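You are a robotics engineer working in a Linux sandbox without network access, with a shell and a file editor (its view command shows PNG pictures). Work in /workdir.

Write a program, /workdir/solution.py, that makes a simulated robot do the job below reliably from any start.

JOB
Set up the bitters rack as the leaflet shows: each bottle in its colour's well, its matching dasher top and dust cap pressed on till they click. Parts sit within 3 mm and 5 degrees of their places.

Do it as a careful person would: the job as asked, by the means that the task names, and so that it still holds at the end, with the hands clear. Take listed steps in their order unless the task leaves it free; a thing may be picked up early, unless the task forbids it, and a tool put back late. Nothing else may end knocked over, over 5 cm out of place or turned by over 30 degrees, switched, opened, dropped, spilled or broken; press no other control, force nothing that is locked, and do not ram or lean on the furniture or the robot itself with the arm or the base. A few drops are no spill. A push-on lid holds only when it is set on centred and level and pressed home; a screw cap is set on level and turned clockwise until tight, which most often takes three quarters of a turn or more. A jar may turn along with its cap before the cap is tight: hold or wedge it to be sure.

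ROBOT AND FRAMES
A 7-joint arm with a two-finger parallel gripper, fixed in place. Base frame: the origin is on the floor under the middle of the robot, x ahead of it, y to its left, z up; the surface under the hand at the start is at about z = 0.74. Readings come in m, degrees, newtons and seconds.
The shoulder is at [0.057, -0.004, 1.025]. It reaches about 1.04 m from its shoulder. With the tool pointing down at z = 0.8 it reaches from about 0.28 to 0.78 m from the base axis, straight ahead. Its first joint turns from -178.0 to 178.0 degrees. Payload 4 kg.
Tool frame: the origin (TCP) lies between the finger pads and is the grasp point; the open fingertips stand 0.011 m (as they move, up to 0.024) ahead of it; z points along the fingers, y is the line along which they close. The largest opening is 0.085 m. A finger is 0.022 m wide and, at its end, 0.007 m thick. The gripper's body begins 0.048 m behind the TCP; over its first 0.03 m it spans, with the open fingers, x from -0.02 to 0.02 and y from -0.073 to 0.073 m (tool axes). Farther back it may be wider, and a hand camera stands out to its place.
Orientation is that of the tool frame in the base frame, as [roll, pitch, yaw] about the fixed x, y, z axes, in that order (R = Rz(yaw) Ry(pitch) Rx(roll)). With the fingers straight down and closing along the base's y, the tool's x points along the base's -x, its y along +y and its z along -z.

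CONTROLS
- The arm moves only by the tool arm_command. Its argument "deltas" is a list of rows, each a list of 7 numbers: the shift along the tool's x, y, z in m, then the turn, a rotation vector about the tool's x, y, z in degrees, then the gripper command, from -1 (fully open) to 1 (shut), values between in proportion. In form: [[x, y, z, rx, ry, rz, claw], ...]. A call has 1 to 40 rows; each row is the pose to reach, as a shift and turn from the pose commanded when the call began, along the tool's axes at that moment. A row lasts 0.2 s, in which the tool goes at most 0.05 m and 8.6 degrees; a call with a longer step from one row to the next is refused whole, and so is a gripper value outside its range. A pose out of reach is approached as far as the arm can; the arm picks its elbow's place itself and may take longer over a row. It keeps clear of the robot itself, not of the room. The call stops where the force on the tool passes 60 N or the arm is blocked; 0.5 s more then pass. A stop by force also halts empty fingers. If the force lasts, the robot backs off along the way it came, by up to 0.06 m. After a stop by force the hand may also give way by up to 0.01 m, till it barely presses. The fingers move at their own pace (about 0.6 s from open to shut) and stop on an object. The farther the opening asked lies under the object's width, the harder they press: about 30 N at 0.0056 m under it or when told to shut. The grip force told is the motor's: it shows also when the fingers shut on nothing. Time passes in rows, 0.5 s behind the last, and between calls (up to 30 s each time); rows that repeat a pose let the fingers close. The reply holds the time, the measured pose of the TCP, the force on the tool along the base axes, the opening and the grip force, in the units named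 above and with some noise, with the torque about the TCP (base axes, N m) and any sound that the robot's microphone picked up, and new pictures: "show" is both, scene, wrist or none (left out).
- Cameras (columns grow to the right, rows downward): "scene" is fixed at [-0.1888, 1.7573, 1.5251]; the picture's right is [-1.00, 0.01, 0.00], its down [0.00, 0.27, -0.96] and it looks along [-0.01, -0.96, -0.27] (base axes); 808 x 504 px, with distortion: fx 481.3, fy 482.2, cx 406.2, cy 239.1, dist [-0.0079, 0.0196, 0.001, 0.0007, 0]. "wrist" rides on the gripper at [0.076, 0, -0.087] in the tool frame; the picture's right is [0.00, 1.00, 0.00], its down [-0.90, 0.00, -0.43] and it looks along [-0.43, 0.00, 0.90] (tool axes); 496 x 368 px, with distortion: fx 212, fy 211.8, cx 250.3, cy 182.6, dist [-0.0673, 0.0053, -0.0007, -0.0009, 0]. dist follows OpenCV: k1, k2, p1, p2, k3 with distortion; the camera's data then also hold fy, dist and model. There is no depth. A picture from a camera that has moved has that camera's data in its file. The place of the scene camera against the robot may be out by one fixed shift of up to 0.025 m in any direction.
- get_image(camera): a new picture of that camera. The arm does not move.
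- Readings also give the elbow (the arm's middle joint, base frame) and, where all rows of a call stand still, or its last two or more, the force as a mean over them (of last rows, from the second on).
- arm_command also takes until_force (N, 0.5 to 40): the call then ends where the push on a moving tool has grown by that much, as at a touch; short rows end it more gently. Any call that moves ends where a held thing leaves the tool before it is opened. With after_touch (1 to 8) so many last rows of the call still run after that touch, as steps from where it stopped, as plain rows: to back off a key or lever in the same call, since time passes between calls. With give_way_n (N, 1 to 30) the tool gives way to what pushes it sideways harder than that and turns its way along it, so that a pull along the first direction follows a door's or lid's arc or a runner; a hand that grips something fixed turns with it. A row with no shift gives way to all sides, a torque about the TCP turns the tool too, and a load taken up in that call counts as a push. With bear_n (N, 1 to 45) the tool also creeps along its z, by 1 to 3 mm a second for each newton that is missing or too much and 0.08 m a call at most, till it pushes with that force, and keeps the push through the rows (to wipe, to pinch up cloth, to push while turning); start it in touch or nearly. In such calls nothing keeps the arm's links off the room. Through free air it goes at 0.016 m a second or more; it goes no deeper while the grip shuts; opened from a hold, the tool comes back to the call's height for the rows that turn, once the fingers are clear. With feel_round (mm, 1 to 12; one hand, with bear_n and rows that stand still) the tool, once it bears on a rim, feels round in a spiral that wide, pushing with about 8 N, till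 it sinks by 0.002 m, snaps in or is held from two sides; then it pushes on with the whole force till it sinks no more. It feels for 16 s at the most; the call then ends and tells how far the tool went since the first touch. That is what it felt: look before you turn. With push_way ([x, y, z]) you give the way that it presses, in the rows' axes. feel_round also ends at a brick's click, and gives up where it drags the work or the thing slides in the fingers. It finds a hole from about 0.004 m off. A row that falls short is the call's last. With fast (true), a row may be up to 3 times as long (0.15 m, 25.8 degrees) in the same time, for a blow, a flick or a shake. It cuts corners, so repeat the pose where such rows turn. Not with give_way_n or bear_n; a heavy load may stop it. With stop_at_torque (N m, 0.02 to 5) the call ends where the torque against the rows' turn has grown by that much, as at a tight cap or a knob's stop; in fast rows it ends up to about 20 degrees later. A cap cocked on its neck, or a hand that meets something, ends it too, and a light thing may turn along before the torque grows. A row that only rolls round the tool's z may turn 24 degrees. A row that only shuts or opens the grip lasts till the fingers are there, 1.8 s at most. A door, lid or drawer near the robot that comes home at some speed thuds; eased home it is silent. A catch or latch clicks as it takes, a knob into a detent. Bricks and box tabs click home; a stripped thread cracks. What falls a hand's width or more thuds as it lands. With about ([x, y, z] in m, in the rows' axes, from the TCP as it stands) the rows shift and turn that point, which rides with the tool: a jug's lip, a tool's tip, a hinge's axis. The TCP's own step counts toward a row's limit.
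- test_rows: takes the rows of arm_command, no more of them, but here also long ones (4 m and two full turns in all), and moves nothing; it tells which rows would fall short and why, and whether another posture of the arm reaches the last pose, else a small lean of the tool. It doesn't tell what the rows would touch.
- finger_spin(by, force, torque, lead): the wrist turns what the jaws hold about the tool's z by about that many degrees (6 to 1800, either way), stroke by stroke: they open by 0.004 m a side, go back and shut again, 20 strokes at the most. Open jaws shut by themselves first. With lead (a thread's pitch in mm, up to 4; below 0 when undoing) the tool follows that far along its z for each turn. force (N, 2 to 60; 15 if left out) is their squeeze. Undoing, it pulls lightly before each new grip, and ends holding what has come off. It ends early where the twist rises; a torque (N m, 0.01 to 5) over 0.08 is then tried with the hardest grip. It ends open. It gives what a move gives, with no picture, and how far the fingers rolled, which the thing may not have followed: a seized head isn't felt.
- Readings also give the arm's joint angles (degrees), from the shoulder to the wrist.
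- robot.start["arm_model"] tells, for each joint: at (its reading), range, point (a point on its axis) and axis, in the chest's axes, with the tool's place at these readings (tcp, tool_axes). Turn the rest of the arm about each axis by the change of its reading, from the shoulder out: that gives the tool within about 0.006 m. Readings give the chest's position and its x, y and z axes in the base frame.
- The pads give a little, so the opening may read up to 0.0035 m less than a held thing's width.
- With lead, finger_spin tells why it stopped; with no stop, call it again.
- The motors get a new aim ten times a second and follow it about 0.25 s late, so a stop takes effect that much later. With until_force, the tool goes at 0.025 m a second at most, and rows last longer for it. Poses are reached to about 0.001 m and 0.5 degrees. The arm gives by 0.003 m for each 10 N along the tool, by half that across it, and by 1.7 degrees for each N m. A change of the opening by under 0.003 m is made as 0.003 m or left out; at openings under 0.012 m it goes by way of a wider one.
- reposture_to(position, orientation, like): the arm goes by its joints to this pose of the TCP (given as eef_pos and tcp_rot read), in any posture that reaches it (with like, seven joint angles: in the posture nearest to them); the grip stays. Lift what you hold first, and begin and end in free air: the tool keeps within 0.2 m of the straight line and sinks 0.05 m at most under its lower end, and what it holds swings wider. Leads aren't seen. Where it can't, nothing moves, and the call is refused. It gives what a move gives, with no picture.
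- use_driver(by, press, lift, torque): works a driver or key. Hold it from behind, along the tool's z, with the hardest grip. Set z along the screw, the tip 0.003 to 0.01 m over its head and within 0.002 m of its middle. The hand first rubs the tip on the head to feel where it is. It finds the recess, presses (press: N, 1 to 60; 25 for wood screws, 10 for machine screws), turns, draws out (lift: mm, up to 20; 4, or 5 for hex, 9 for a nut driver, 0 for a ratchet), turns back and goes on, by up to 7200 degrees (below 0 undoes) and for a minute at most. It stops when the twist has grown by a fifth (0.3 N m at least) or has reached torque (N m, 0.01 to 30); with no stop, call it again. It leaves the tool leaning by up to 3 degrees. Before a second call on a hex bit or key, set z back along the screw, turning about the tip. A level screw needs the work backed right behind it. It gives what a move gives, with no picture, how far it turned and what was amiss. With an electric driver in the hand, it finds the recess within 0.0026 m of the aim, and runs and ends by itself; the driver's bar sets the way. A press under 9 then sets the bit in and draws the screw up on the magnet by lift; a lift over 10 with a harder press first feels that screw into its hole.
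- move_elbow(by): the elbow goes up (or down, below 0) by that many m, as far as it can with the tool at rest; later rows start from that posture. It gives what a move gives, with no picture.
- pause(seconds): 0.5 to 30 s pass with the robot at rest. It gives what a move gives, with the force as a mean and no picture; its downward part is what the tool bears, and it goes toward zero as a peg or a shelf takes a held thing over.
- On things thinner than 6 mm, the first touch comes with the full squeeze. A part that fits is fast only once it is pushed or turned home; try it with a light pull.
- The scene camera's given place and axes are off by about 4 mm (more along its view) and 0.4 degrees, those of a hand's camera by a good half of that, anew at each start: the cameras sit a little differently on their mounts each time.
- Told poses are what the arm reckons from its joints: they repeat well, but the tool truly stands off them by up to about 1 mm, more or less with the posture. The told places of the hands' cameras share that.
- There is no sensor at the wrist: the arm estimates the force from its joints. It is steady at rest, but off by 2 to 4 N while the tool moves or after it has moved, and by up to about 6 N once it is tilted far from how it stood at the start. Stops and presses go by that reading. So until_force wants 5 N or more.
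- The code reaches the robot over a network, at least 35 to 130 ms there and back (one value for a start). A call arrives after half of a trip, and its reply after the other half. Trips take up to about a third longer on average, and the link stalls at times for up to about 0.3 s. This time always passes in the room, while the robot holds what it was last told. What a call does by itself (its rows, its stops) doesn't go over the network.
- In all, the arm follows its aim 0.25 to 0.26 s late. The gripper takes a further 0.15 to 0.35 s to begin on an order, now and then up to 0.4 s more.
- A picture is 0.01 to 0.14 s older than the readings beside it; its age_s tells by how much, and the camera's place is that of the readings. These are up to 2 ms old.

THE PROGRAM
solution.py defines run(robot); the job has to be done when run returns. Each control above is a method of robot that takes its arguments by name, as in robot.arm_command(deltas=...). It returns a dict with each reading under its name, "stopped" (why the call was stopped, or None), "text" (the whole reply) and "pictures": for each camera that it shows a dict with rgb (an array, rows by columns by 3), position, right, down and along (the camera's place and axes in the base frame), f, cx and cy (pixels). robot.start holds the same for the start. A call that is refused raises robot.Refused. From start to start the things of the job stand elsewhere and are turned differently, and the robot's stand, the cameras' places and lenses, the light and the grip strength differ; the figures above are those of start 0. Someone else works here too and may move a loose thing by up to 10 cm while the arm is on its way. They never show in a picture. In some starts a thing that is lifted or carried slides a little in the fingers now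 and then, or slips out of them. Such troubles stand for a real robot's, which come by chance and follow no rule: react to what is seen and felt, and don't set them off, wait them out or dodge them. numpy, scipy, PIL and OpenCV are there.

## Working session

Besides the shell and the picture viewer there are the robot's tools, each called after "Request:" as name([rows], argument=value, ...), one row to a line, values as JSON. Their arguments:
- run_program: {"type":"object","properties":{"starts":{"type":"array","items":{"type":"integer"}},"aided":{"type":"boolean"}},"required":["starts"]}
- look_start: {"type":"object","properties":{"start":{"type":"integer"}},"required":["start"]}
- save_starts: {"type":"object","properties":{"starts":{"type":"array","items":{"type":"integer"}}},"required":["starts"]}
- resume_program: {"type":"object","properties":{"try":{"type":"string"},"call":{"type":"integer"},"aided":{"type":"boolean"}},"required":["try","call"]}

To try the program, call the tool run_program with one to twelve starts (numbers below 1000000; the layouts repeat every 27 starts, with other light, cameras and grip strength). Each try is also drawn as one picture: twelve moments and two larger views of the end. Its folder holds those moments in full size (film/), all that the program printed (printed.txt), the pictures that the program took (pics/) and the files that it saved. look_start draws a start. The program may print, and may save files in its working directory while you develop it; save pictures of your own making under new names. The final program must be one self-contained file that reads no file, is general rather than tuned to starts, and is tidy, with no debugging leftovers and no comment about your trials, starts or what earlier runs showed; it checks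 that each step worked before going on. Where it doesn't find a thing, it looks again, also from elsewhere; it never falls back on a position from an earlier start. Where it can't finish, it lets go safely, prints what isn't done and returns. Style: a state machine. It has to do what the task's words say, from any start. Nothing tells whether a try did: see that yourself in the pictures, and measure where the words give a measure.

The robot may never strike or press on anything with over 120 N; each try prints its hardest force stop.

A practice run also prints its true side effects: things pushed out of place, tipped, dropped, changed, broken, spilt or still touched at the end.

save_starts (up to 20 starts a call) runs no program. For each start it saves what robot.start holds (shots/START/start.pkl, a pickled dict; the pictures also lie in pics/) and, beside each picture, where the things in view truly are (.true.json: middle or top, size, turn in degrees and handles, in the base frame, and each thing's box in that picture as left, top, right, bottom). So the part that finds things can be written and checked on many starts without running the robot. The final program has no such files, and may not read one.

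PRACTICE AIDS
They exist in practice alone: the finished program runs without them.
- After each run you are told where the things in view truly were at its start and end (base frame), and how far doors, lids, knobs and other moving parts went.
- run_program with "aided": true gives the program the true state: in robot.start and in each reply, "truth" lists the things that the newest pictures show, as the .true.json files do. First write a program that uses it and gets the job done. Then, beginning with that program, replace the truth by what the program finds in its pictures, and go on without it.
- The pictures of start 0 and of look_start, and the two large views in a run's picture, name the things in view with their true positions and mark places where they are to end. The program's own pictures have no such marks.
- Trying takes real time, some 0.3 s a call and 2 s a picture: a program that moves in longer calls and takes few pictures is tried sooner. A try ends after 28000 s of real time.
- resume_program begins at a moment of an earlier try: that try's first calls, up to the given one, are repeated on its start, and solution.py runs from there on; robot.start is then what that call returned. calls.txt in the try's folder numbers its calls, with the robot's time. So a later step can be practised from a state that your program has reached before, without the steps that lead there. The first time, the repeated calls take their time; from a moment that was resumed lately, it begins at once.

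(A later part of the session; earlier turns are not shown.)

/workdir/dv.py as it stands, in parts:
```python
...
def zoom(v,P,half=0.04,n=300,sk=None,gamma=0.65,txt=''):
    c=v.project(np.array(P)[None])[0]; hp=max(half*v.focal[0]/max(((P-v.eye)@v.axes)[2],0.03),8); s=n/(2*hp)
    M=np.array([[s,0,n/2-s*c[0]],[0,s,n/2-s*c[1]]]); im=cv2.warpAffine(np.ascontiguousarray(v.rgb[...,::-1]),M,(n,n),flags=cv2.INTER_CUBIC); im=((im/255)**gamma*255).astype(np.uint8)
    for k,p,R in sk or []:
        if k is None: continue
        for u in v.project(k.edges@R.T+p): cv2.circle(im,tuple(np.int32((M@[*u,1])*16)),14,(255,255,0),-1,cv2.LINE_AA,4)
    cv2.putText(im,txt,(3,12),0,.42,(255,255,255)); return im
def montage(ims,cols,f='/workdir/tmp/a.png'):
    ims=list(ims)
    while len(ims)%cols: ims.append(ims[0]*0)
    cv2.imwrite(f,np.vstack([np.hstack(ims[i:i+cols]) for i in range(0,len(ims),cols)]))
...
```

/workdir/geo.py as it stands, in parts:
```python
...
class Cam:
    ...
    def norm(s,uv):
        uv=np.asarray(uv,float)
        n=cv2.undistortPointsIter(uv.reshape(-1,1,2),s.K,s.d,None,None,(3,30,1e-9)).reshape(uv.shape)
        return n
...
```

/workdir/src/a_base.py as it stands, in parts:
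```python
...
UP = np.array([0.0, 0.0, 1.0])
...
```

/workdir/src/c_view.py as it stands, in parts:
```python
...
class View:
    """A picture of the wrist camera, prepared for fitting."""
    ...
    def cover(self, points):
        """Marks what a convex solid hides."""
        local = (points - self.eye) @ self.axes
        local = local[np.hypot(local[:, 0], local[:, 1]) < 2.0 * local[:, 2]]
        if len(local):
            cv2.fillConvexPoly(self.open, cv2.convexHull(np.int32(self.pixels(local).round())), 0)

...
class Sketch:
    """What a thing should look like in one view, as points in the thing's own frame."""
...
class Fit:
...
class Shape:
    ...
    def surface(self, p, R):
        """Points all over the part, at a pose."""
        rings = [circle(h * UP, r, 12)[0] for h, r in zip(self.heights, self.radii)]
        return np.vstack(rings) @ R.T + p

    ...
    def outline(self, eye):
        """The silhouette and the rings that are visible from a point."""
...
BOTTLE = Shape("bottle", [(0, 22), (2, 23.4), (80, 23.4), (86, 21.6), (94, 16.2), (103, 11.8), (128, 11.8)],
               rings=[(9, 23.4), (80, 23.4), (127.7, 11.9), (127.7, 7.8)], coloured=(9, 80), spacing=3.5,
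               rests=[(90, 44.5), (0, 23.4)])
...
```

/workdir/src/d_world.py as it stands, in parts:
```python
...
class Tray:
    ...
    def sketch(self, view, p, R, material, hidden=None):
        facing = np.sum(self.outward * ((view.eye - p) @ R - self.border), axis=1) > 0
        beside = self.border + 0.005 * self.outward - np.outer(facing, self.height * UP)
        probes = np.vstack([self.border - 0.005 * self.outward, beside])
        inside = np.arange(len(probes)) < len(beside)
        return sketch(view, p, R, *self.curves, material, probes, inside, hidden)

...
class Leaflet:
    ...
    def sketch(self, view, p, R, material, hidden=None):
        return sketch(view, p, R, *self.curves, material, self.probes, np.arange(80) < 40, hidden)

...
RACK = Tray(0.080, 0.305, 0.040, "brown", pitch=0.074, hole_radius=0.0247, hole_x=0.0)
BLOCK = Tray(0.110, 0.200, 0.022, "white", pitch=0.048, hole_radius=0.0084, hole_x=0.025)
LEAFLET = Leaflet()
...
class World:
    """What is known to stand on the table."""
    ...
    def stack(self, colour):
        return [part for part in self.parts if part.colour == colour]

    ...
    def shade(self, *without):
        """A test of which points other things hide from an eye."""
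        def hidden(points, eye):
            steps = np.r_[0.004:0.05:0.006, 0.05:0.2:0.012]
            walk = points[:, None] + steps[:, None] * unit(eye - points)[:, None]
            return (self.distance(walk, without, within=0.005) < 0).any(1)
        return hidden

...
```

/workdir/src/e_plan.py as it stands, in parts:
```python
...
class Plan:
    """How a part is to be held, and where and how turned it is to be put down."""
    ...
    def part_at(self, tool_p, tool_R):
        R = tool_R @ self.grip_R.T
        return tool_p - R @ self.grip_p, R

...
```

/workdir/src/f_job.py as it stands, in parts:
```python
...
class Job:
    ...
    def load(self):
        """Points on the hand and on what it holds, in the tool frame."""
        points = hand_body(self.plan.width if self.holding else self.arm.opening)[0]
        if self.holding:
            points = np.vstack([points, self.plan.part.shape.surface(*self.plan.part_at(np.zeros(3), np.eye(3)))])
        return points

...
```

View /workdir/runs/011_start34/film.png

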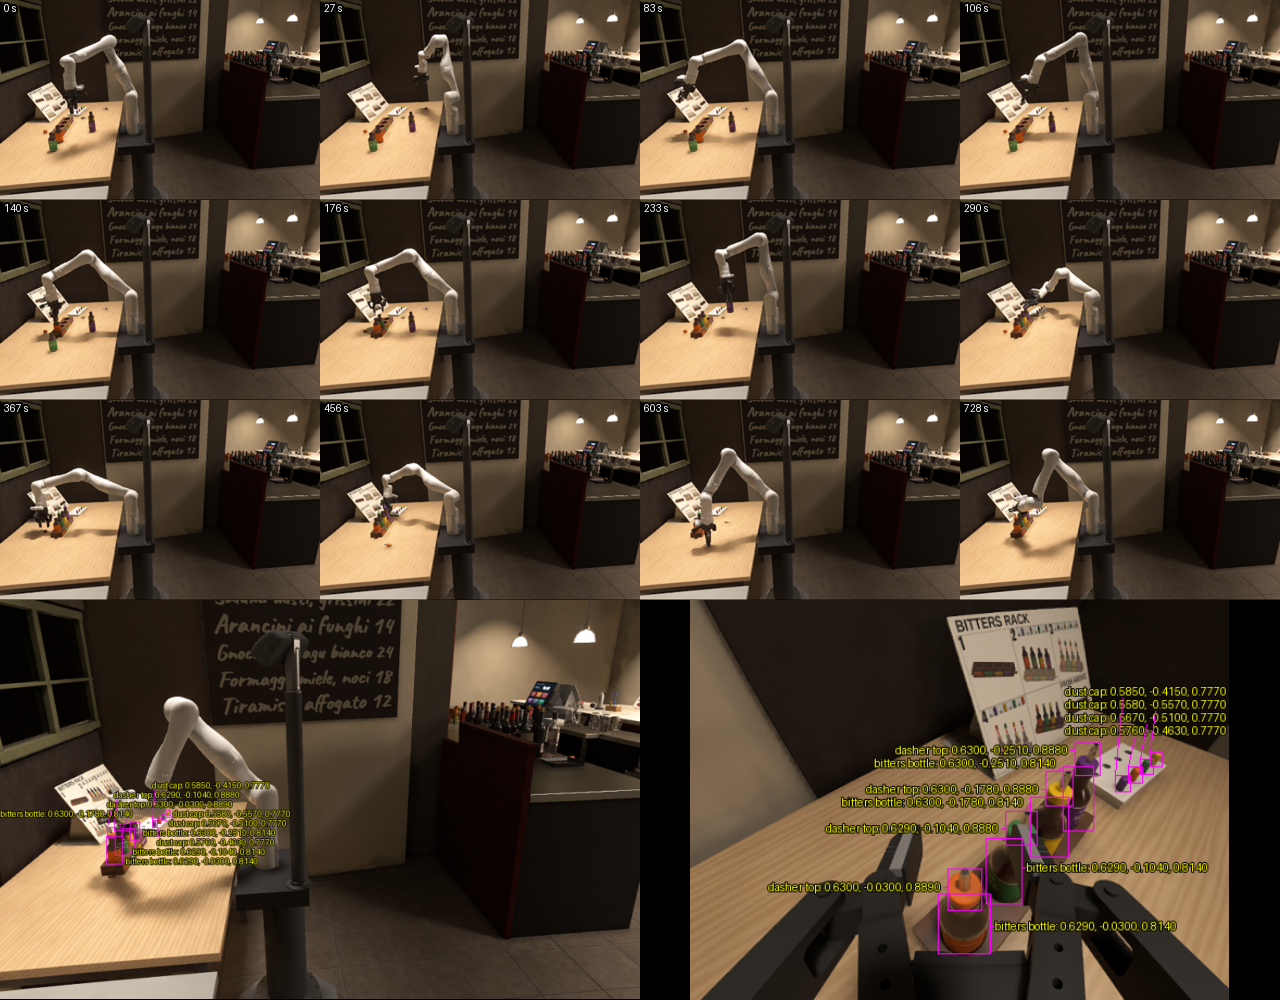

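```bash
cd /workdir; awk '/#24 /,/#62 /' runs/011_start34/log.txt | cut -c1-190
```

```text
    #24 t41.4 p[0.5463, 0.2798, 1.0303] w0.0853 F[0.8, 0.2, -2.0] q[9, 20, -29, 95, 18, 40, -15]  
  shot 9
  cor [0.0008, -0.0018, -0.001, 0.1224, -0.2708, 0.1241] {'purple': np.int64(0), 'yellow': np.int64(1), 'green': np.int64(2), 'orange': np.int64(3)} {'Tray': ([0.602, -0.492, 0.762], -10.7),
   purple bottle None None
   purple dasher top [0.342, -0.54, 0.753] [0.99, 0.15, 0.0]
   purple dust cap [0.586, -0.416, 0.762] [0.0, 0.0, 1.0]
   yellow bottle [0.402, -0.151, 0.74] [0.0, 0.0, 1.0]
   yellow dasher top [0.657, -0.348, 0.753] [-0.72, -0.7, 0.0]
   yellow dust cap [0.559, -0.559, 0.762] [0.0, 0.0, 1.0]
   green bottle [0.584, 0.195, 0.74] [0.0, 0.0, 1.0]
   green dasher top [0.513, -0.331, 0.753] [-0.93, -0.38, 0.0]
   green dust cap [0.57, -0.51, 0.762] [0.0, 0.0, 1.0]
   orange bottle [0.582, 0.084, 0.74] [0.0, 0.0, 1.0]
   orange dasher top [0.745, -0.08, 0.754] [0.11, 0.91, 0.41]
   orange dust cap [0.578, -0.463, 0.762] [0.0, 0.0, 1.0]
  cpu 84.7
CHOOSE 
  cpu 0.0
SEARCH 
    #25 t72.2 p[0.5463, 0.2798, 1.0303] w0.0853 F[0.8, 0.3, -2.1] q[9, 20, -29, 95, 18, 40, -15]  
  shot 10
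    #26 t74.6 p[0.5419, 0.4218, 1.0301] w0.0853 F[1.0, -0.8, -2.1] q[41, 28, 0, 80, 0, 45, 0]  
    #27 t75.6 p[0.5407, 0.4216, 1.0305] w0.0853 F[0.9, -0.7, -1.6] q[41, 28, -1, 80, 0, 45, 0]  
    #28 t76.6 p[0.5416, 0.4222, 1.0293] w0.0853 F[0.4, -0.6, -2.2] q[41, 28, -1, 80, 0, 44, 0]  
    #29 t77.4 p[0.5417, 0.4223, 1.0293] w0.0853 F[0.3, -0.6, -2.1] q[41, 28, -1, 80, 0, 44, 0]  
  shot 11
    #30 t79.6 p[0.6642, 0.21, 1.0295] w0.0853 F[1.9, 0.7, -0.2] q[22, 28, 5, 80, -4, 44, 3]  
    #31 t80.4 p[0.6638, 0.2106, 1.0301] w0.0853 F[1.8, 0.8, -0.2] q[22, 27, 5, 80, -4, 44, 3]  
  shot 12
    #32 t82.6 p[0.6998, -0.0314, 1.031] w0.0853 F[0.7, -0.6, -0.4] q[4, 28, 10, 80, -8, 45, 6]  
    #33 t83.4 p[0.6998, -0.0314, 1.031] w0.0853 F[0.7, -0.5, -0.6] q[4, 28, 10, 80, -8, 45, 6]  
  shot 13
    #34 t85.8 p[0.6407, -0.2679, 1.0292] w0.0853 F[1.3, -1.5, -0.5] q[-14, 28, 18, 80, -13, 46, 10]  
    #35 t86.6 p[0.6408, -0.2677, 1.0295] w0.0853 F[1.2, -1.5, -0.5] q[-14, 28, 18, 80, -13, 46, 10]  
  shot 14
    #36 t89.0 p[0.4979, -0.4666, 1.0298] w0.0853 F[0.5, 0.6, 0.7] q[-33, 28, 23, 81, -18, 46, 13]  
    #37 t89.8 p[0.498, -0.4664, 1.0302] w0.0853 F[0.5, 0.6, 0.6] q[-33, 28, 23, 81, -18, 46, 13]  
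  shot 15
    #38 t92.0 p[0.2906, -0.5955, 1.0298] w0.0853 F[1.8, -1.3, 1.5] q[-51, 29, 29, 81, -21, 47, 16]  
    #39 t92.8 p[0.2911, -0.5951, 1.0302] w0.0853 F[1.6, -1.1, 1.6] q[-51, 29, 29, 81, -21, 47, 15]  
  shot 16
    #40 t95.6 p[0.234, -0.4468, 1.0301] w0.0853 F[0.4, -0.8, 1.0] q[-67, 7, 2, 109, 0, 36, 0]  
    #41 t96.6 p[0.2337, -0.4479, 1.0298] w0.0853 F[0.4, -0.5, 1.2] q[-67, 7, 2, 109, -1, 35, 1]  
    #42 t97.7 p[0.234, -0.4478, 1.0299] w0.0853 F[0.5, -0.3, 0.9] q[-67, 7, 2, 109, -1, 36, 2]  
    #43 t98.5 p[0.234, -0.4478, 1.03] w0.0853 F[0.5, -0.4, 0.9] q[-67, 7, 2, 109, -1, 36, 2]  
  shot 17
    #44 t100.3 p[0.3896, -0.3504, 1.0305] w0.0853 F[0.6, -1.4, 0.7] q[-53, 8, -6, 109, 2, 36, -2]  
    #45 t101.1 p[0.3896, -0.3504, 1.0305] w0.0853 F[0.6, -1.3, 0.7] q[-53, 7, -6, 109, 2, 36, -2]  
  shot 18
    #46 t103.1 p[0.495, -0.2006, 1.0299] w0.0853 F[1.1, -0.2, -1.9] q[-39, 8, -16, 109, 4, 36, -3]  
    #47 t103.9 p[0.4951, -0.2005, 1.0299] w0.0853 F[1.2, -0.2, -1.9] q[-39, 8, -16, 109, 4, 36, -4]  
  shot 19
    #48 t105.7 p[0.54, -0.0229, 1.03] w0.0853 F[1.5, -0.8, -0.6] q[-28, 9, -28, 108, 9, 36, -8]  
    #49 t106.5 p[0.5398, -0.0234, 1.0299] w0.0853 F[1.4, -0.6, -0.7] q[-28, 9, -28, 108, 9, 36, -8]  
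  shot 20
    #50 t108.3 p[0.5129, 0.1585, 1.0301] w0.0853 F[1.4, 0.3, -0.6] q[-12, 10, -36, 108, 12, 36, -11]  
    #51 t109.1 p[0.5129, 0.1582, 1.0301] w0.0853 F[1.4, 0.3, -0.6] q[-12, 10, -36, 108, 12, 36, -11]  
  shot 21
    #52 t110.9 p[0.4198, 0.3162, 1.0298] w0.0853 F[0.7, -0.2, -0.9] q[4, 11, -44, 108, 16, 37, -14]  
    #53 t111.7 p[0.42, 0.3159, 1.0297] w0.0853 F[0.7, -0.1, -1.0] q[4, 11, -44, 108, 16, 37, -14]  
  shot 22
  cor [0.0008, -0.0018, -0.001, 0.1224, -0.2708, 0.1241] {'purple': np.int64(0), 'yellow': np.int64(1), 'green': np.int64(2), 'orange': np.int64(3)} {'Tray': ([0.602, -0.492, 0.762], -10.7),
   purple bottle [0.378, -0.056, 0.74] [0.0, 0.0, 1.0]
   purple dasher top [0.342, -0.54, 0.753] [0.99, 0.15, 0.0]
   purple dust cap [0.586, -0.416, 0.762] [0.0, 0.0, 1.0]
   yellow bottle [0.402, -0.151, 0.74] [0.0, 0.0, 1.0]
   yellow dasher top [0.657, -0.348, 0.753] [-0.72, -0.7, 0.0]
   yellow dust cap [0.559, -0.559, 0.762] [0.0, 0.0, 1.0]
   green bottle [0.584, 0.195, 0.74] [0.0, 0.0, 1.0]
   green dasher top [0.513, -0.331, 0.753] [-0.93, -0.38, 0.0]
   green dust cap [0.57, -0.51, 0.762] [0.0, 0.0, 1.0]
   orange bottle [0.582, 0.084, 0.74] [0.0, 0.0, 1.0]
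   orange dasher top [0.745, -0.08, 0.754] [0.11, 0.91, 0.41]
   orange dust cap [0.578, -0.463, 0.762] [0.0, 0.0, 1.0]
  cpu 2.4
CHOOSE 
  plan orange bottle cost 0.1 beta 0 open 0.048 spot None
  cpu 3.4
APPROACH orange bottle
    #54 t117.3 p[0.42, 0.3158, 1.0297] w0.0481 F[0.7, -0.2, -1.0] q[4, 11, -44, 108, 16, 37, -14]  
    #55 t120.2 p[0.5818, 0.0847, 0.9142] w0.0481 F[0.1, -0.6, -0.5] q[9, 36, 0, 81, 0, 63, -9]  
    #56 t121.2 p[0.5826, 0.0834, 0.9146] w0.0484 F[0.2, -0.3, -0.4] q[9, 36, 0, 80, 0, 63, -9]  
    #57 t122.0 p[0.5826, 0.0835, 0.9145] w0.0481 F[0.2, -0.3, -0.5] q[9, 36, 0, 80, 0, 63, -9]  
  shot 23
  observe True d[-0.7, 0.3, 0.0] a0.0 err[0.3, 0.5, 0.0] tilt 0.0/0
    #58 t123.4 p[0.5809, 0.0851, 0.9086] w0.0481 F[1.3, -0.9, -0.1] q[9, 36, 0, 81, 0, 62, -9]  
    #59 t124.2 p[0.5809, 0.085, 0.9086] w0.0481 F[1.2, -0.9, 0.0] q[9, 36, 0, 81, 0, 62, -9]  
  shot 24
  observe True d[0.2, -0.2, 0.0] a0.0 err[0.6, 0.3, 0.0] tilt 0.0/0
  cpu 0.8
GRASP orange bottle
    #60 t125.3 p[0.5814, 0.0833, 0.8975] w0.0481 F[1.8, -1.5, 0.5] q[9, 37, 0, 82, 0, 61, -9]  
    #61 t127.3 p[0.5813, 0.0846, 0.869] w0.0481 F[0.4, -0.2, 1.1] q[9, 39, 0, 84, 0, 57, -9]  
    #62 t129.2 p[0.5813, 0.0845, 0.8693] w0.0239 F[0.5, -0.4, 1.0] q[9, 39, 0, 84, 0, 57, -9]  
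```

```bash
cd /workdir; awk '/#64 /,/#76 /' runs/011_start34/log.txt | cut -c1-170; echo ...;  awk '/#196 /,/#212 /' runs/011_start34/log.txt | cut -c1-170; echo; grep -n "plan " runs/011_start34/log.txt
```

```text
    #64 t133.2 p[0.6304, -0.0291, 1.0224] w0.0239 F[0.4, -0.8, -4.2] q[-2, 38, 1, 57, -1, 85, 3]  
  cpu 0.0
ALIGN orange bottle
    #65 t135.0 p[0.6297, -0.0285, 0.929] w0.0239 F[-1.1, -0.7, -2.5] q[-2, 41, 1, 69, -1, 70, 3]  
    #66 t135.8 p[0.6298, -0.0285, 0.9294] w0.0239 F[-1.0, -0.7, -2.4] q[-2, 41, 1, 69, -1, 70, 3]  
  shot 25
  fit bottle d[0.7, 0.1, 0.8] a0.7 e0.58 m0.96 s0.80 err[0.9, -0.5, 0.9] tilt 0.6/0
  fit bottle d[0.7, 0.2, 0.7] a0.7 e0.58 m0.96 s0.80 err[0.9, -0.4, 0.8] tilt 0.6/0
  fit tray d[-0.0, -0.7, 0.0] a0.0 e0.63 m0.91 s0.87 
  cpu 0.6
INSERT orange bottle
    #67 t137.4 p[0.6313, -0.0294, 0.9159] w0.0239 F[-0.8, -0.2, -2.5] q[-2, 42, 1, 69, -1, 70, 4]  
    #68 t140.3 p[0.6302, -0.0295, 0.8791] w0.0239 F[0.5, -0.4, -1.0] q[-2, 44, 1, 73, -1, 64, 4] stopped in row 11: the force on the tool changed by as much as was asked;
  cpu 0.0
CLICK orange bottle
    #69 t141.5 p[0.6305, -0.0296, 0.8793] w0.0239 F[0.7, -0.3, -1.6] q[-2, 44, 1, 73, -1, 64, 4]  
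  cpu 0.0
RELEASE orange bottle
    #70 t142.8 p[0.6306, -0.0295, 0.8794] w0.0476 F[0.5, -0.2, -0.3] q[-2, 44, 1, 73, -1, 64, 4]  
    #71 t144.2 p[0.6305, -0.0297, 0.9191] w0.0476 F[0.3, -0.4, -0.3] q[-2, 41, 1, 70, -1, 69, 4]  
    #72 t144.9 p[0.6305, -0.0297, 0.9188] w0.0476 F[0.3, -0.4, -0.3] q[-2, 41, 1, 70, -1, 69, 4]  
  shot 26
  fit bottle d[0.1, -0.2, 0.0] a0.0 e0.59 m0.88 s0.48 err[0.4, -0.7, 0.0] tilt 0.0/0
  cpu 0.2
CHOOSE 
  plan green bottle cost 0.2 beta 0 open 0.048 spot None
  cpu 2.5
APPROACH green bottle
    #73 t148.7 p[0.6306, -0.0295, 0.925] w0.0476 F[0.4, -1.1, -1.1] q[-2, 41, 1, 69, -1, 70, 4]  
    #74 t151.1 p[0.5835, 0.1956, 0.9244] w0.0476 F[0.4, -0.5, -0.2] q[21, 39, 0, 72, 0, 68, -20]  
    #75 t151.9 p[0.5836, 0.1952, 0.9248] w0.0476 F[0.4, -0.5, -0.1] q[20, 39, 0, 72, 0, 68, -20]  
  shot 27
  observe True d[-0.4, -0.9, 0.0] a0.0 err[0.4, -0.5, 0.0] tilt 0.0/0
    #76 t153.3 p[0.5829, 0.1946, 0.9082] w0.0476 F[-0.2, -0.4, -0.1] q[20, 40, 0, 74, 0, 66, -20]  
...
    #196 t383.0 p[0.758, 0.1996, 1.0798] w0.026 F[2.7, -1.7, -2.2] q[8, 28, -3, 86, -41, 19, 59]  
    #197 t388.0 p[0.6193, -0.0187, 0.9673] w0.026 F[0.7, -1.5, 1.5] q[29, 38, 2, 116, -84, -64, 28]  
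    #198 t389.0 p[0.6195, -0.0184, 0.9666] w0.026 F[0.7, -1.8, 1.5] q[29, 38, 2, 115, -84, -64, 28]  
  cpu 0.1
ALIGN orange dasher top
    #199 t390.2 p[0.6194, -0.0194, 0.946] w0.026 F[1.2, -2.1, 1.2] q[29, 41, 2, 116, -82, -64, 24]  
    #200 t390.9 p[0.6195, -0.0193, 0.9464] w0.026 F[1.2, -2.2, 1.2] q[29, 41, 2, 116, -82, -64, 24]  
  shot 49
  fit dasher top d[-0.2, 0.4, 0.2] a0.8 e0.61 m0.63 s0.76 err[0.3, 0.2, -0.4] tilt 0.8/1
  fit dasher top d[-0.3, 0.5, 0.4] a0.8 e0.61 m0.62 s0.76 err[0.2, 0.3, -0.2] tilt 0.8/1
  fit bottle d[-0.3, 2.3, 0.0] a0.0 e0.60 m0.58 s0.22 err[0.1, 1.6, 0.0] tilt 0.0/0
  cpu 0.5
INSERT orange dasher top
    #201 t392.9 p[0.6195, -0.0173, 0.9126] w0.026 F[0.6, -2.7, 1.4] q[30, 47, 2, 116, -80, -66, 17]  
    #202 t394.8 p[0.6196, -0.0176, 0.8956] w0.026 F[0.1, -3.0, 2.0] q[30, 49, 2, 116, -79, -66, 16] stopped in row 7: the force on the tool changed by as much as was aske
    #203 t396.6 p[0.6197, -0.0165, 0.9106] w0.026 F[0.6, -2.8, 0.3] q[30, 47, 2, 116, -80, -66, 18]  
    #204 t398.0 p[0.6192, -0.0176, 0.9452] w0.026 F[1.0, -2.5, 0.0] q[30, 42, 2, 116, -82, -65, 23]  
  cpu 0.0
ALIGN orange dasher top
    #205 t399.0 p[0.6191, -0.0165, 0.9451] w0.026 F[1.5, -2.4, 0.0] q[30, 42, 2, 116, -82, -65, 23]  
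    #206 t399.8 p[0.6191, -0.0166, 0.9452] w0.026 F[1.4, -2.4, -0.0] q[30, 42, 2, 116, -82, -65, 23]  
  shot 50
  fit dasher top d[-0.1, 0.2, 0.3] a0.2 e0.64 m0.53 s0.76 err[-0.2, 1.0, -0.1] tilt 0.1/0
  fit dasher top d[-0.1, 0.3, 0.5] a0.3 e0.64 m0.58 s0.77 err[-0.2, 1.1, 0.1] tilt 0.2/0
  fit bottle d[0.0, -0.2, 0.0] a0.0 e0.59 m0.64 s0.24 err[0.1, 1.4, 0.0] tilt 0.0/0
  cpu 0.4
INSERT orange dasher top
    #207 t401.6 p[0.6192, -0.0171, 0.9134] w0.026 F[0.5, -0.3, 2.7] q[30, 46, 3, 116, -80, -65, 18]  
    #208 t403.5 p[0.62, -0.0176, 0.8956] w0.026 F[1.1, -2.1, 2.3] q[30, 49, 3, 116, -79, -65, 15] stopped in row 7: the force on the tool changed by as much as was asked;
    #209 t405.3 p[0.6202, -0.0164, 0.9109] w0.026 F[1.4, -1.5, 0.7] q[30, 47, 3, 116, -80, -65, 18]  
    #210 t406.8 p[0.6189, -0.0181, 0.9447] w0.026 F[0.8, -2.7, 1.0] q[30, 42, 3, 116, -82, -64, 23]  
  cpu 0.0
ALIGN orange dasher top
    #211 t407.8 p[0.619, -0.016, 0.9457] w0.026 F[1.4, -2.1, 1.2] q[30, 42, 3, 116, -82, -64, 24]  
    #212 t408.6 p[0.6189, -0.0161, 0.9456] w0.026 F[1.4, -2.1, 1.2] q[30, 42, 3, 116, -82, -64, 23]  

111:  plan orange bottle cost 0.1 beta 0 open 0.048 spot None
157:  plan green bottle cost 0.2 beta 0 open 0.048 spot None
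203:  plan yellow bottle cost 0.3 beta 0 open 0.048 spot None
250:  plan purple bottle cost 0.7 beta 10 open 0.048 spot None
297:  plan purple dasher top cost 0.5 beta 70 open 0.050 spot None
350:  plan green dasher top cost 0.7 beta 70 open 0.050 spot None
403:  plan orange dasher top cost 1.0 beta 70 open 0.050 spot None
486:  plan yellow dasher top cost 1.4 beta 80 open 0.050 spot None
557:  plan yellow bottle cost 0.0 beta 0 open 0.048 spot None
587:  plan orange dasher top cost 0.6 beta 70 open 0.050 spot None
669:  plan yellow dasher top cost 1.1 beta 70 open 0.050 spot None
720:  plan orange dasher top cost 0.9 beta 70 open 0.050 spot None
```

```bash
cd /workdir; cat >> dv.py <<'E'
def ldrun(run):
    SH,start=pickle.load(open(f'/workdir/runs/{run}/shots.pkl','rb'))
    for s in SH: s['shot'][0]['rgb']=cv2.imdecode(s['shot'][0]['rgb'],1)
    last=SH[-1]
    for s in SH:
        if s['state']=='SURVEY': s['cast'],s['cor']=last['cast'],last['cor']
    return SH,start
def sview(s):
    v=View(s['shot'],s['cast'],s['cor']); v.rgb=s['shot'][0]['rgb']; return v
def sworld(s):
    W=World(); W.fixtures={(RACK,BLOCK,LEAFLET)[k]:Fit(*v) for k,v in s['fix'].items()}; W.wells=s['wells']
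    for pt,(p,R,d) in zip(W.parts,s['parts']): pt.p,pt.R,pt.done=p,R,d
    return W
def splan(s,W):
    i,c,gp,gR,w=s['plan']; return Plan(W.parts[i],c,gp,gR,w,0)
E
cat > sh_al.py <<'E'
from dv import *
SH,_=ldrun(sys.argv[1]); ims=[]
for i in map(int,sys.argv[2:]):
    s=SH[i]; v=sview(s); W=sworld(s); pl=splan(s,W); pt=pl.part; sk=[]
    if s['holding']:
        p,R=pl.part_at(v.tool_p,v.tool_R); sk.append((pt.shape.sketch(v,p,R,pt.colour),p,R)); v.cover(pt.shape.surface(p,R)); P=p-0.035*UP
        b=pt.base
        if b and b.p is not None: sk.append((b.shape.sketch(v,b.p,b.R,b.colour,W.shade(b)),b.p,b.R))
    else:
        P=pt.middle; sk.append((pt.shape.sketch(v,pt.p,pt.R,pt.colour,W.shade(pt)),pt.p,pt.R))
    ims.append(zoom(v,P,0.075,400,sk,txt=f"{i} {s['state']}"))
montage(ims,3)
E
python3 sh_al.py 011_start34 41 45 49 53 54 55; grep -n "fit bottle\|fit dasher\|stopped\|heard\|shot " runs/011_start34/log.txt | sed -n '/shot 41/,/shot 56/p' | cut -c1-150
```

```text
327:  shot 41
328:  fit dasher top d[-0.2, -0.0, -1.0] a1.2 e0.57 m0.52 s0.77 err[0.2, 0.9, -1.7] tilt 1.2/1
329:  fit dasher top d[-0.0, 0.2, -1.5] a1.5 e0.56 m0.49 s0.78 err[0.4, 1.1, -2.2] tilt 1.5/1
330:  fit bottle d[-1.1, -1.1, 0.0] a0.0 e0.56 m0.31 s0.24 err[-0.8, -1.0, 0.0] tilt 0.0/0
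334:    #150 t284.0 p[0.6212, -0.2658, 0.8959] w0.026 F[1.4, -0.2, -2.0] q[-52, 71, 0, 50, -62, 98, 127] stopped in row 7: the force on the tool chang
339:    #153 t288.2 p[0.6225, -0.2651, 0.8891] w0.0255 F[0.7, 1.7, 15.1] q[-52, 73, -1, 49, -62, 98, 127]  {'heard': 'snap'}
346:  shot 42
347:  fit dasher top d[1.2, 1.2, 0.0] a0.0 e0.55 m0.85 s0.97 err[-0.6, -0.8, 0.0] tilt 0.0/0
358:  shot 43
362:  shot 44
379:  shot 45
380:  fit dasher top d[-0.7, -0.1, -0.2] a0.3 e0.64 m0.64 s0.74 err[-0.7, 0.2, 0.2] tilt 0.7/1
381:  fit dasher top d[-0.7, -0.1, -0.3] a0.3 e0.65 m0.61 s0.74 err[-0.7, 0.2, 0.1] tilt 0.6/1
382:  fit bottle d[-2.4, 0.2, 0.0] a0.0 e0.56 m0.14 s0.18 err[-1.6, 0.6, 0.0] tilt 0.0/0
386:    #175 t339.4 p[0.6149, -0.1071, 0.8956] w0.0255 F[1.3, -1.3, 0.1] q[-35, 47, -1, 129, 50, -67, -3] stopped in row 7: the force on the tool chan
392:    #179 t344.9 p[0.616, -0.1068, 0.8836] w0.0255 F[1.0, -1.9, 19.3] q[-35, 50, -1, 129, 49, -70, 0]  {'heard': 'snap'}
399:  shot 46
400:  fit dasher top d[1.4, -0.2, 0.0] a0.0 e0.55 m0.89 s1.00 err[-0.3, 0.4, 0.0] tilt 0.0/0
411:  shot 47
415:  shot 48
433:  shot 49
434:  fit dasher top d[-0.2, 0.4, 0.2] a0.8 e0.61 m0.63 s0.76 err[0.3, 0.2, -0.4] tilt 0.8/1
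435:  fit dasher top d[-0.3, 0.5, 0.4] a0.8 e0.61 m0.62 s0.76 err[0.2, 0.3, -0.2] tilt 0.8/1
436:  fit bottle d[-0.3, 2.3, 0.0] a0.0 e0.60 m0.58 s0.22 err[0.1, 1.6, 0.0] tilt 0.0/0
440:    #202 t394.8 p[0.6196, -0.0176, 0.8956] w0.026 F[0.1, -3.0, 2.0] q[30, 49, 2, 116, -79, -66, 16] stopped in row 7: the force on the tool change
447:  shot 50
448:  fit dasher top d[-0.1, 0.2, 0.3] a0.2 e0.64 m0.53 s0.76 err[-0.2, 1.0, -0.1] tilt 0.1/0
449:  fit dasher top d[-0.1, 0.3, 0.5] a0.3 e0.64 m0.58 s0.77 err[-0.2, 1.1, 0.1] tilt 0.2/0
450:  fit bottle d[0.0, -0.2, 0.0] a0.0 e0.59 m0.64 s0.24 err[0.1, 1.4, 0.0] tilt 0.0/0
454:    #208 t403.5 p[0.62, -0.0176, 0.8956] w0.026 F[1.1, -2.1, 2.3] q[30, 49, 3, 116, -79, -65, 15] stopped in row 7: the force on the tool changed 
461:  shot 51
462:  fit dasher top d[-0.1, -0.1, 0.2] a0.3 e0.62 m0.61 s0.78 err[-0.4, 0.5, 0.4] tilt 0.4/1
463:  fit dasher top d[-0.2, 0.0, 0.3] a0.4 e0.63 m0.61 s0.78 err[-0.5, 0.6, 0.6] tilt 0.5/1
464:  fit bottle d[-0.4, 0.2, 0.0] a0.0 e0.60 m0.68 s0.24 err[-0.2, 1.6, 0.0] tilt 0.0/0
468:    #214 t412.3 p[0.6197, -0.0181, 0.8958] w0.026 F[0.1, -2.0, 2.7] q[30, 49, 4, 116, -79, -64, 15] stopped in row 6: the force on the tool change
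478:    #222 t429.8 p[0.4988, 0.1594, 0.7708] w0.026 F[-1.0, 0.3, 0.8] q[20, 40, 0, 107, -1, 28, 6] stopped in row 7: the force on the tool changed by
483:  shot 52
493:  shot 53
497:  shot 54
515:  shot 55
516:  fit dasher top d[-1.4, -0.5, 0.4] a0.3 e0.62 m0.60 s0.77 err[-0.3, -0.7, 0.5] tilt 0.2/0
517:  fit dasher top d[-1.5, -0.5, 0.5] a0.3 e0.61 m0.60 s0.77 err[-0.5, -0.7, 0.7] tilt 0.3/0
518:  fit bottle d[0.0, 0.0, 0.0] a0.0 e0.00 m0.00 s0.00 err[-0.4, -0.1, 0.0] tilt 0.0/0
528:    #249 t492.1 p[0.4584, -0.2417, 0.7683] w0.026 F[0.5, -0.9, 0.8] q[-28, 41, 13, 110, -35, 29, -98] stopped in row 7: the force on the tool chan
533:  shot 56
```

View /workdir/tmp/a.png

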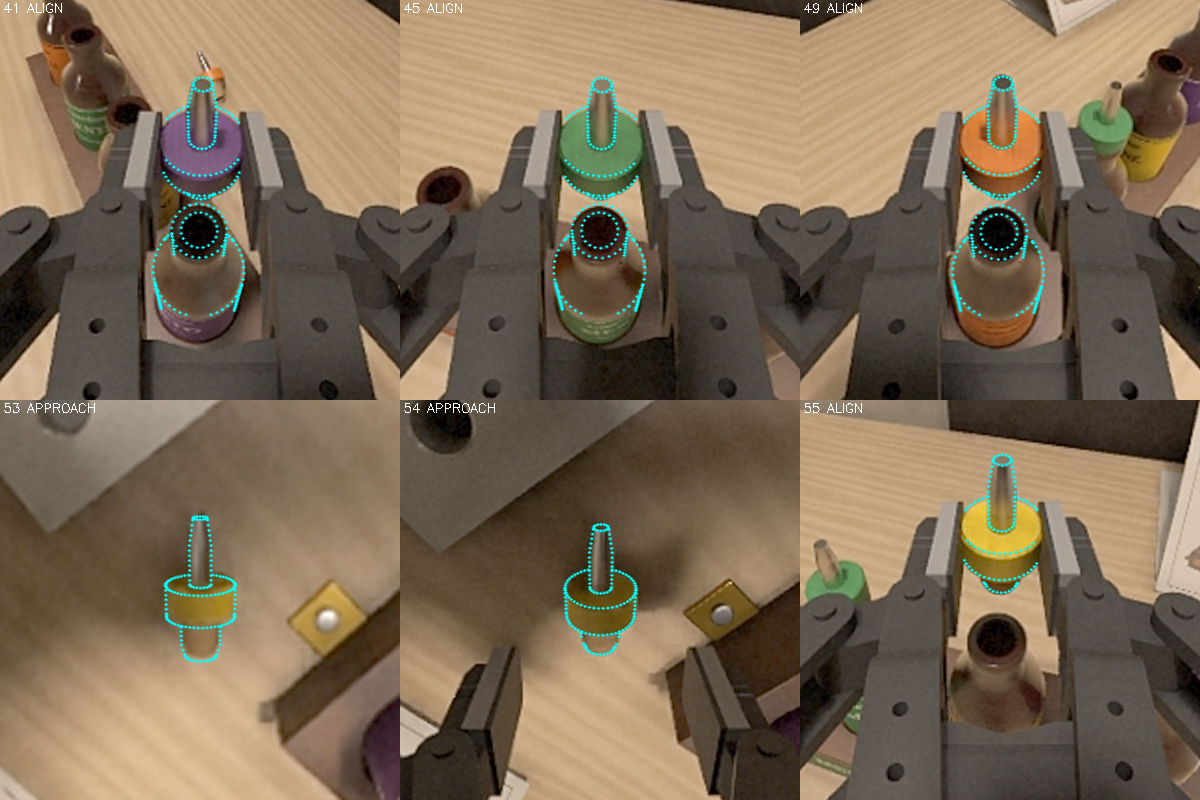

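```bash
cd /workdir; awk '/#149 /,/#155 /' runs/011_start34/log.txt | grep '#' | cut -c1-130; awk '/#174 /,/#181 /' runs/011_start34/log.txt | grep '#' | cut -c1-130
cat > q.py <<'E'
from dv import *
SH,_=ldrun('011_start34'); ims=[]
for i,c in ((45,'green'),(49,'orange'),(55,'yellow'),(46,'green'),(42,'purple'),(26,'orange')):
    s=SH[i]; v=sview(s); W=sworld(s); b=W.stack(c)[0]
    t=min([t for t in s['truth'] if t['name']=='bitters bottle'],key=lambda t:np.linalg.norm(b.middle-t['centre'])); p=np.array(t['centre'])-0.064*UP
    e,tg=BOTTLE.outline(v.eye-p); k=Sketch(v,e,tg,0,0,0,0,0)
    ims.append(zoom(v,p+0.115*UP,0.035,400,[(k,p,np.eye(3))],gamma=0.5,txt=str(i)))
montage(ims,3)
E
python3 q.py
```

```text
    #149 t282.0 p[0.6211, -0.266, 0.9148] w0.026 F[0.3, -0.4, -2.0] q[-52, 69, 0, 51, -63, 98, 126]  
    #150 t284.0 p[0.6212, -0.2658, 0.8959] w0.026 F[1.4, -0.2, -2.0] q[-52, 71, 0, 50, -62, 98, 127] stopped in row 7: the force o
    #151 t285.4 p[0.6206, -0.2662, 0.8911] w0.026 F[2.4, -0.7, 1.2] q[-52, 72, 0, 50, -62, 98, 127]  
    #152 t286.8 p[0.6215, -0.2659, 0.8906] w0.026 F[2.2, 0.2, 9.7] q[-52, 72, 0, 49, -62, 98, 127]  
    #153 t288.2 p[0.6225, -0.2651, 0.8891] w0.0255 F[0.7, 1.7, 15.1] q[-52, 73, -1, 49, -62, 98, 127]  {'heard': 'snap'}
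    #154 t289.8 p[0.622, -0.2658, 0.8895] w0.0255 F[2.5, 0.7, 4.4] q[-52, 72, -1, 49, -62, 98, 127]  
    #155 t291.4 p[0.6219, -0.2657, 0.8893] w0.0504 F[1.2, -0.7, -0.5] q[-52, 72, -1, 49, -62, 98, 127]  
    #174 t337.4 p[0.6145, -0.107, 0.9142] w0.0255 F[1.7, -1.1, -0.7] q[-34, 43, -1, 129, 51, -64, -6]  
    #175 t339.4 p[0.6149, -0.1071, 0.8956] w0.0255 F[1.3, -1.3, 0.1] q[-35, 47, -1, 129, 50, -67, -3] stopped in row 7: the force 
    #176 t340.7 p[0.6149, -0.107, 0.8952] w0.0255 F[-0.4, -1.4, 8.9] q[-35, 47, -1, 129, 50, -68, -2]  
    #177 t342.2 p[0.6152, -0.1072, 0.8901] w0.0255 F[-1.3, -0.9, 16.0] q[-35, 49, -1, 129, 49, -70, 0]  
    #178 t343.6 p[0.6157, -0.1069, 0.8901] w0.0255 F[-2.0, -1.2, 20.0] q[-35, 49, -1, 129, 50, -70, 0]  
    #179 t344.9 p[0.616, -0.1068, 0.8836] w0.0255 F[1.0, -1.9, 19.3] q[-35, 50, -1, 129, 49, -70, 0]  {'heard': 'snap'}
    #180 t346.5 p[0.6151, -0.107, 0.884] w0.0255 F[4.1, -1.3, 1.7] q[-35, 49, -1, 129, 49, -68, -1]  
    #181 t347.7 p[0.6141, -0.1069, 0.8825] w0.0504 F[3.0, -1.3, -0.1] q[-35, 49, -1, 129, 49, -68, -1]  
```

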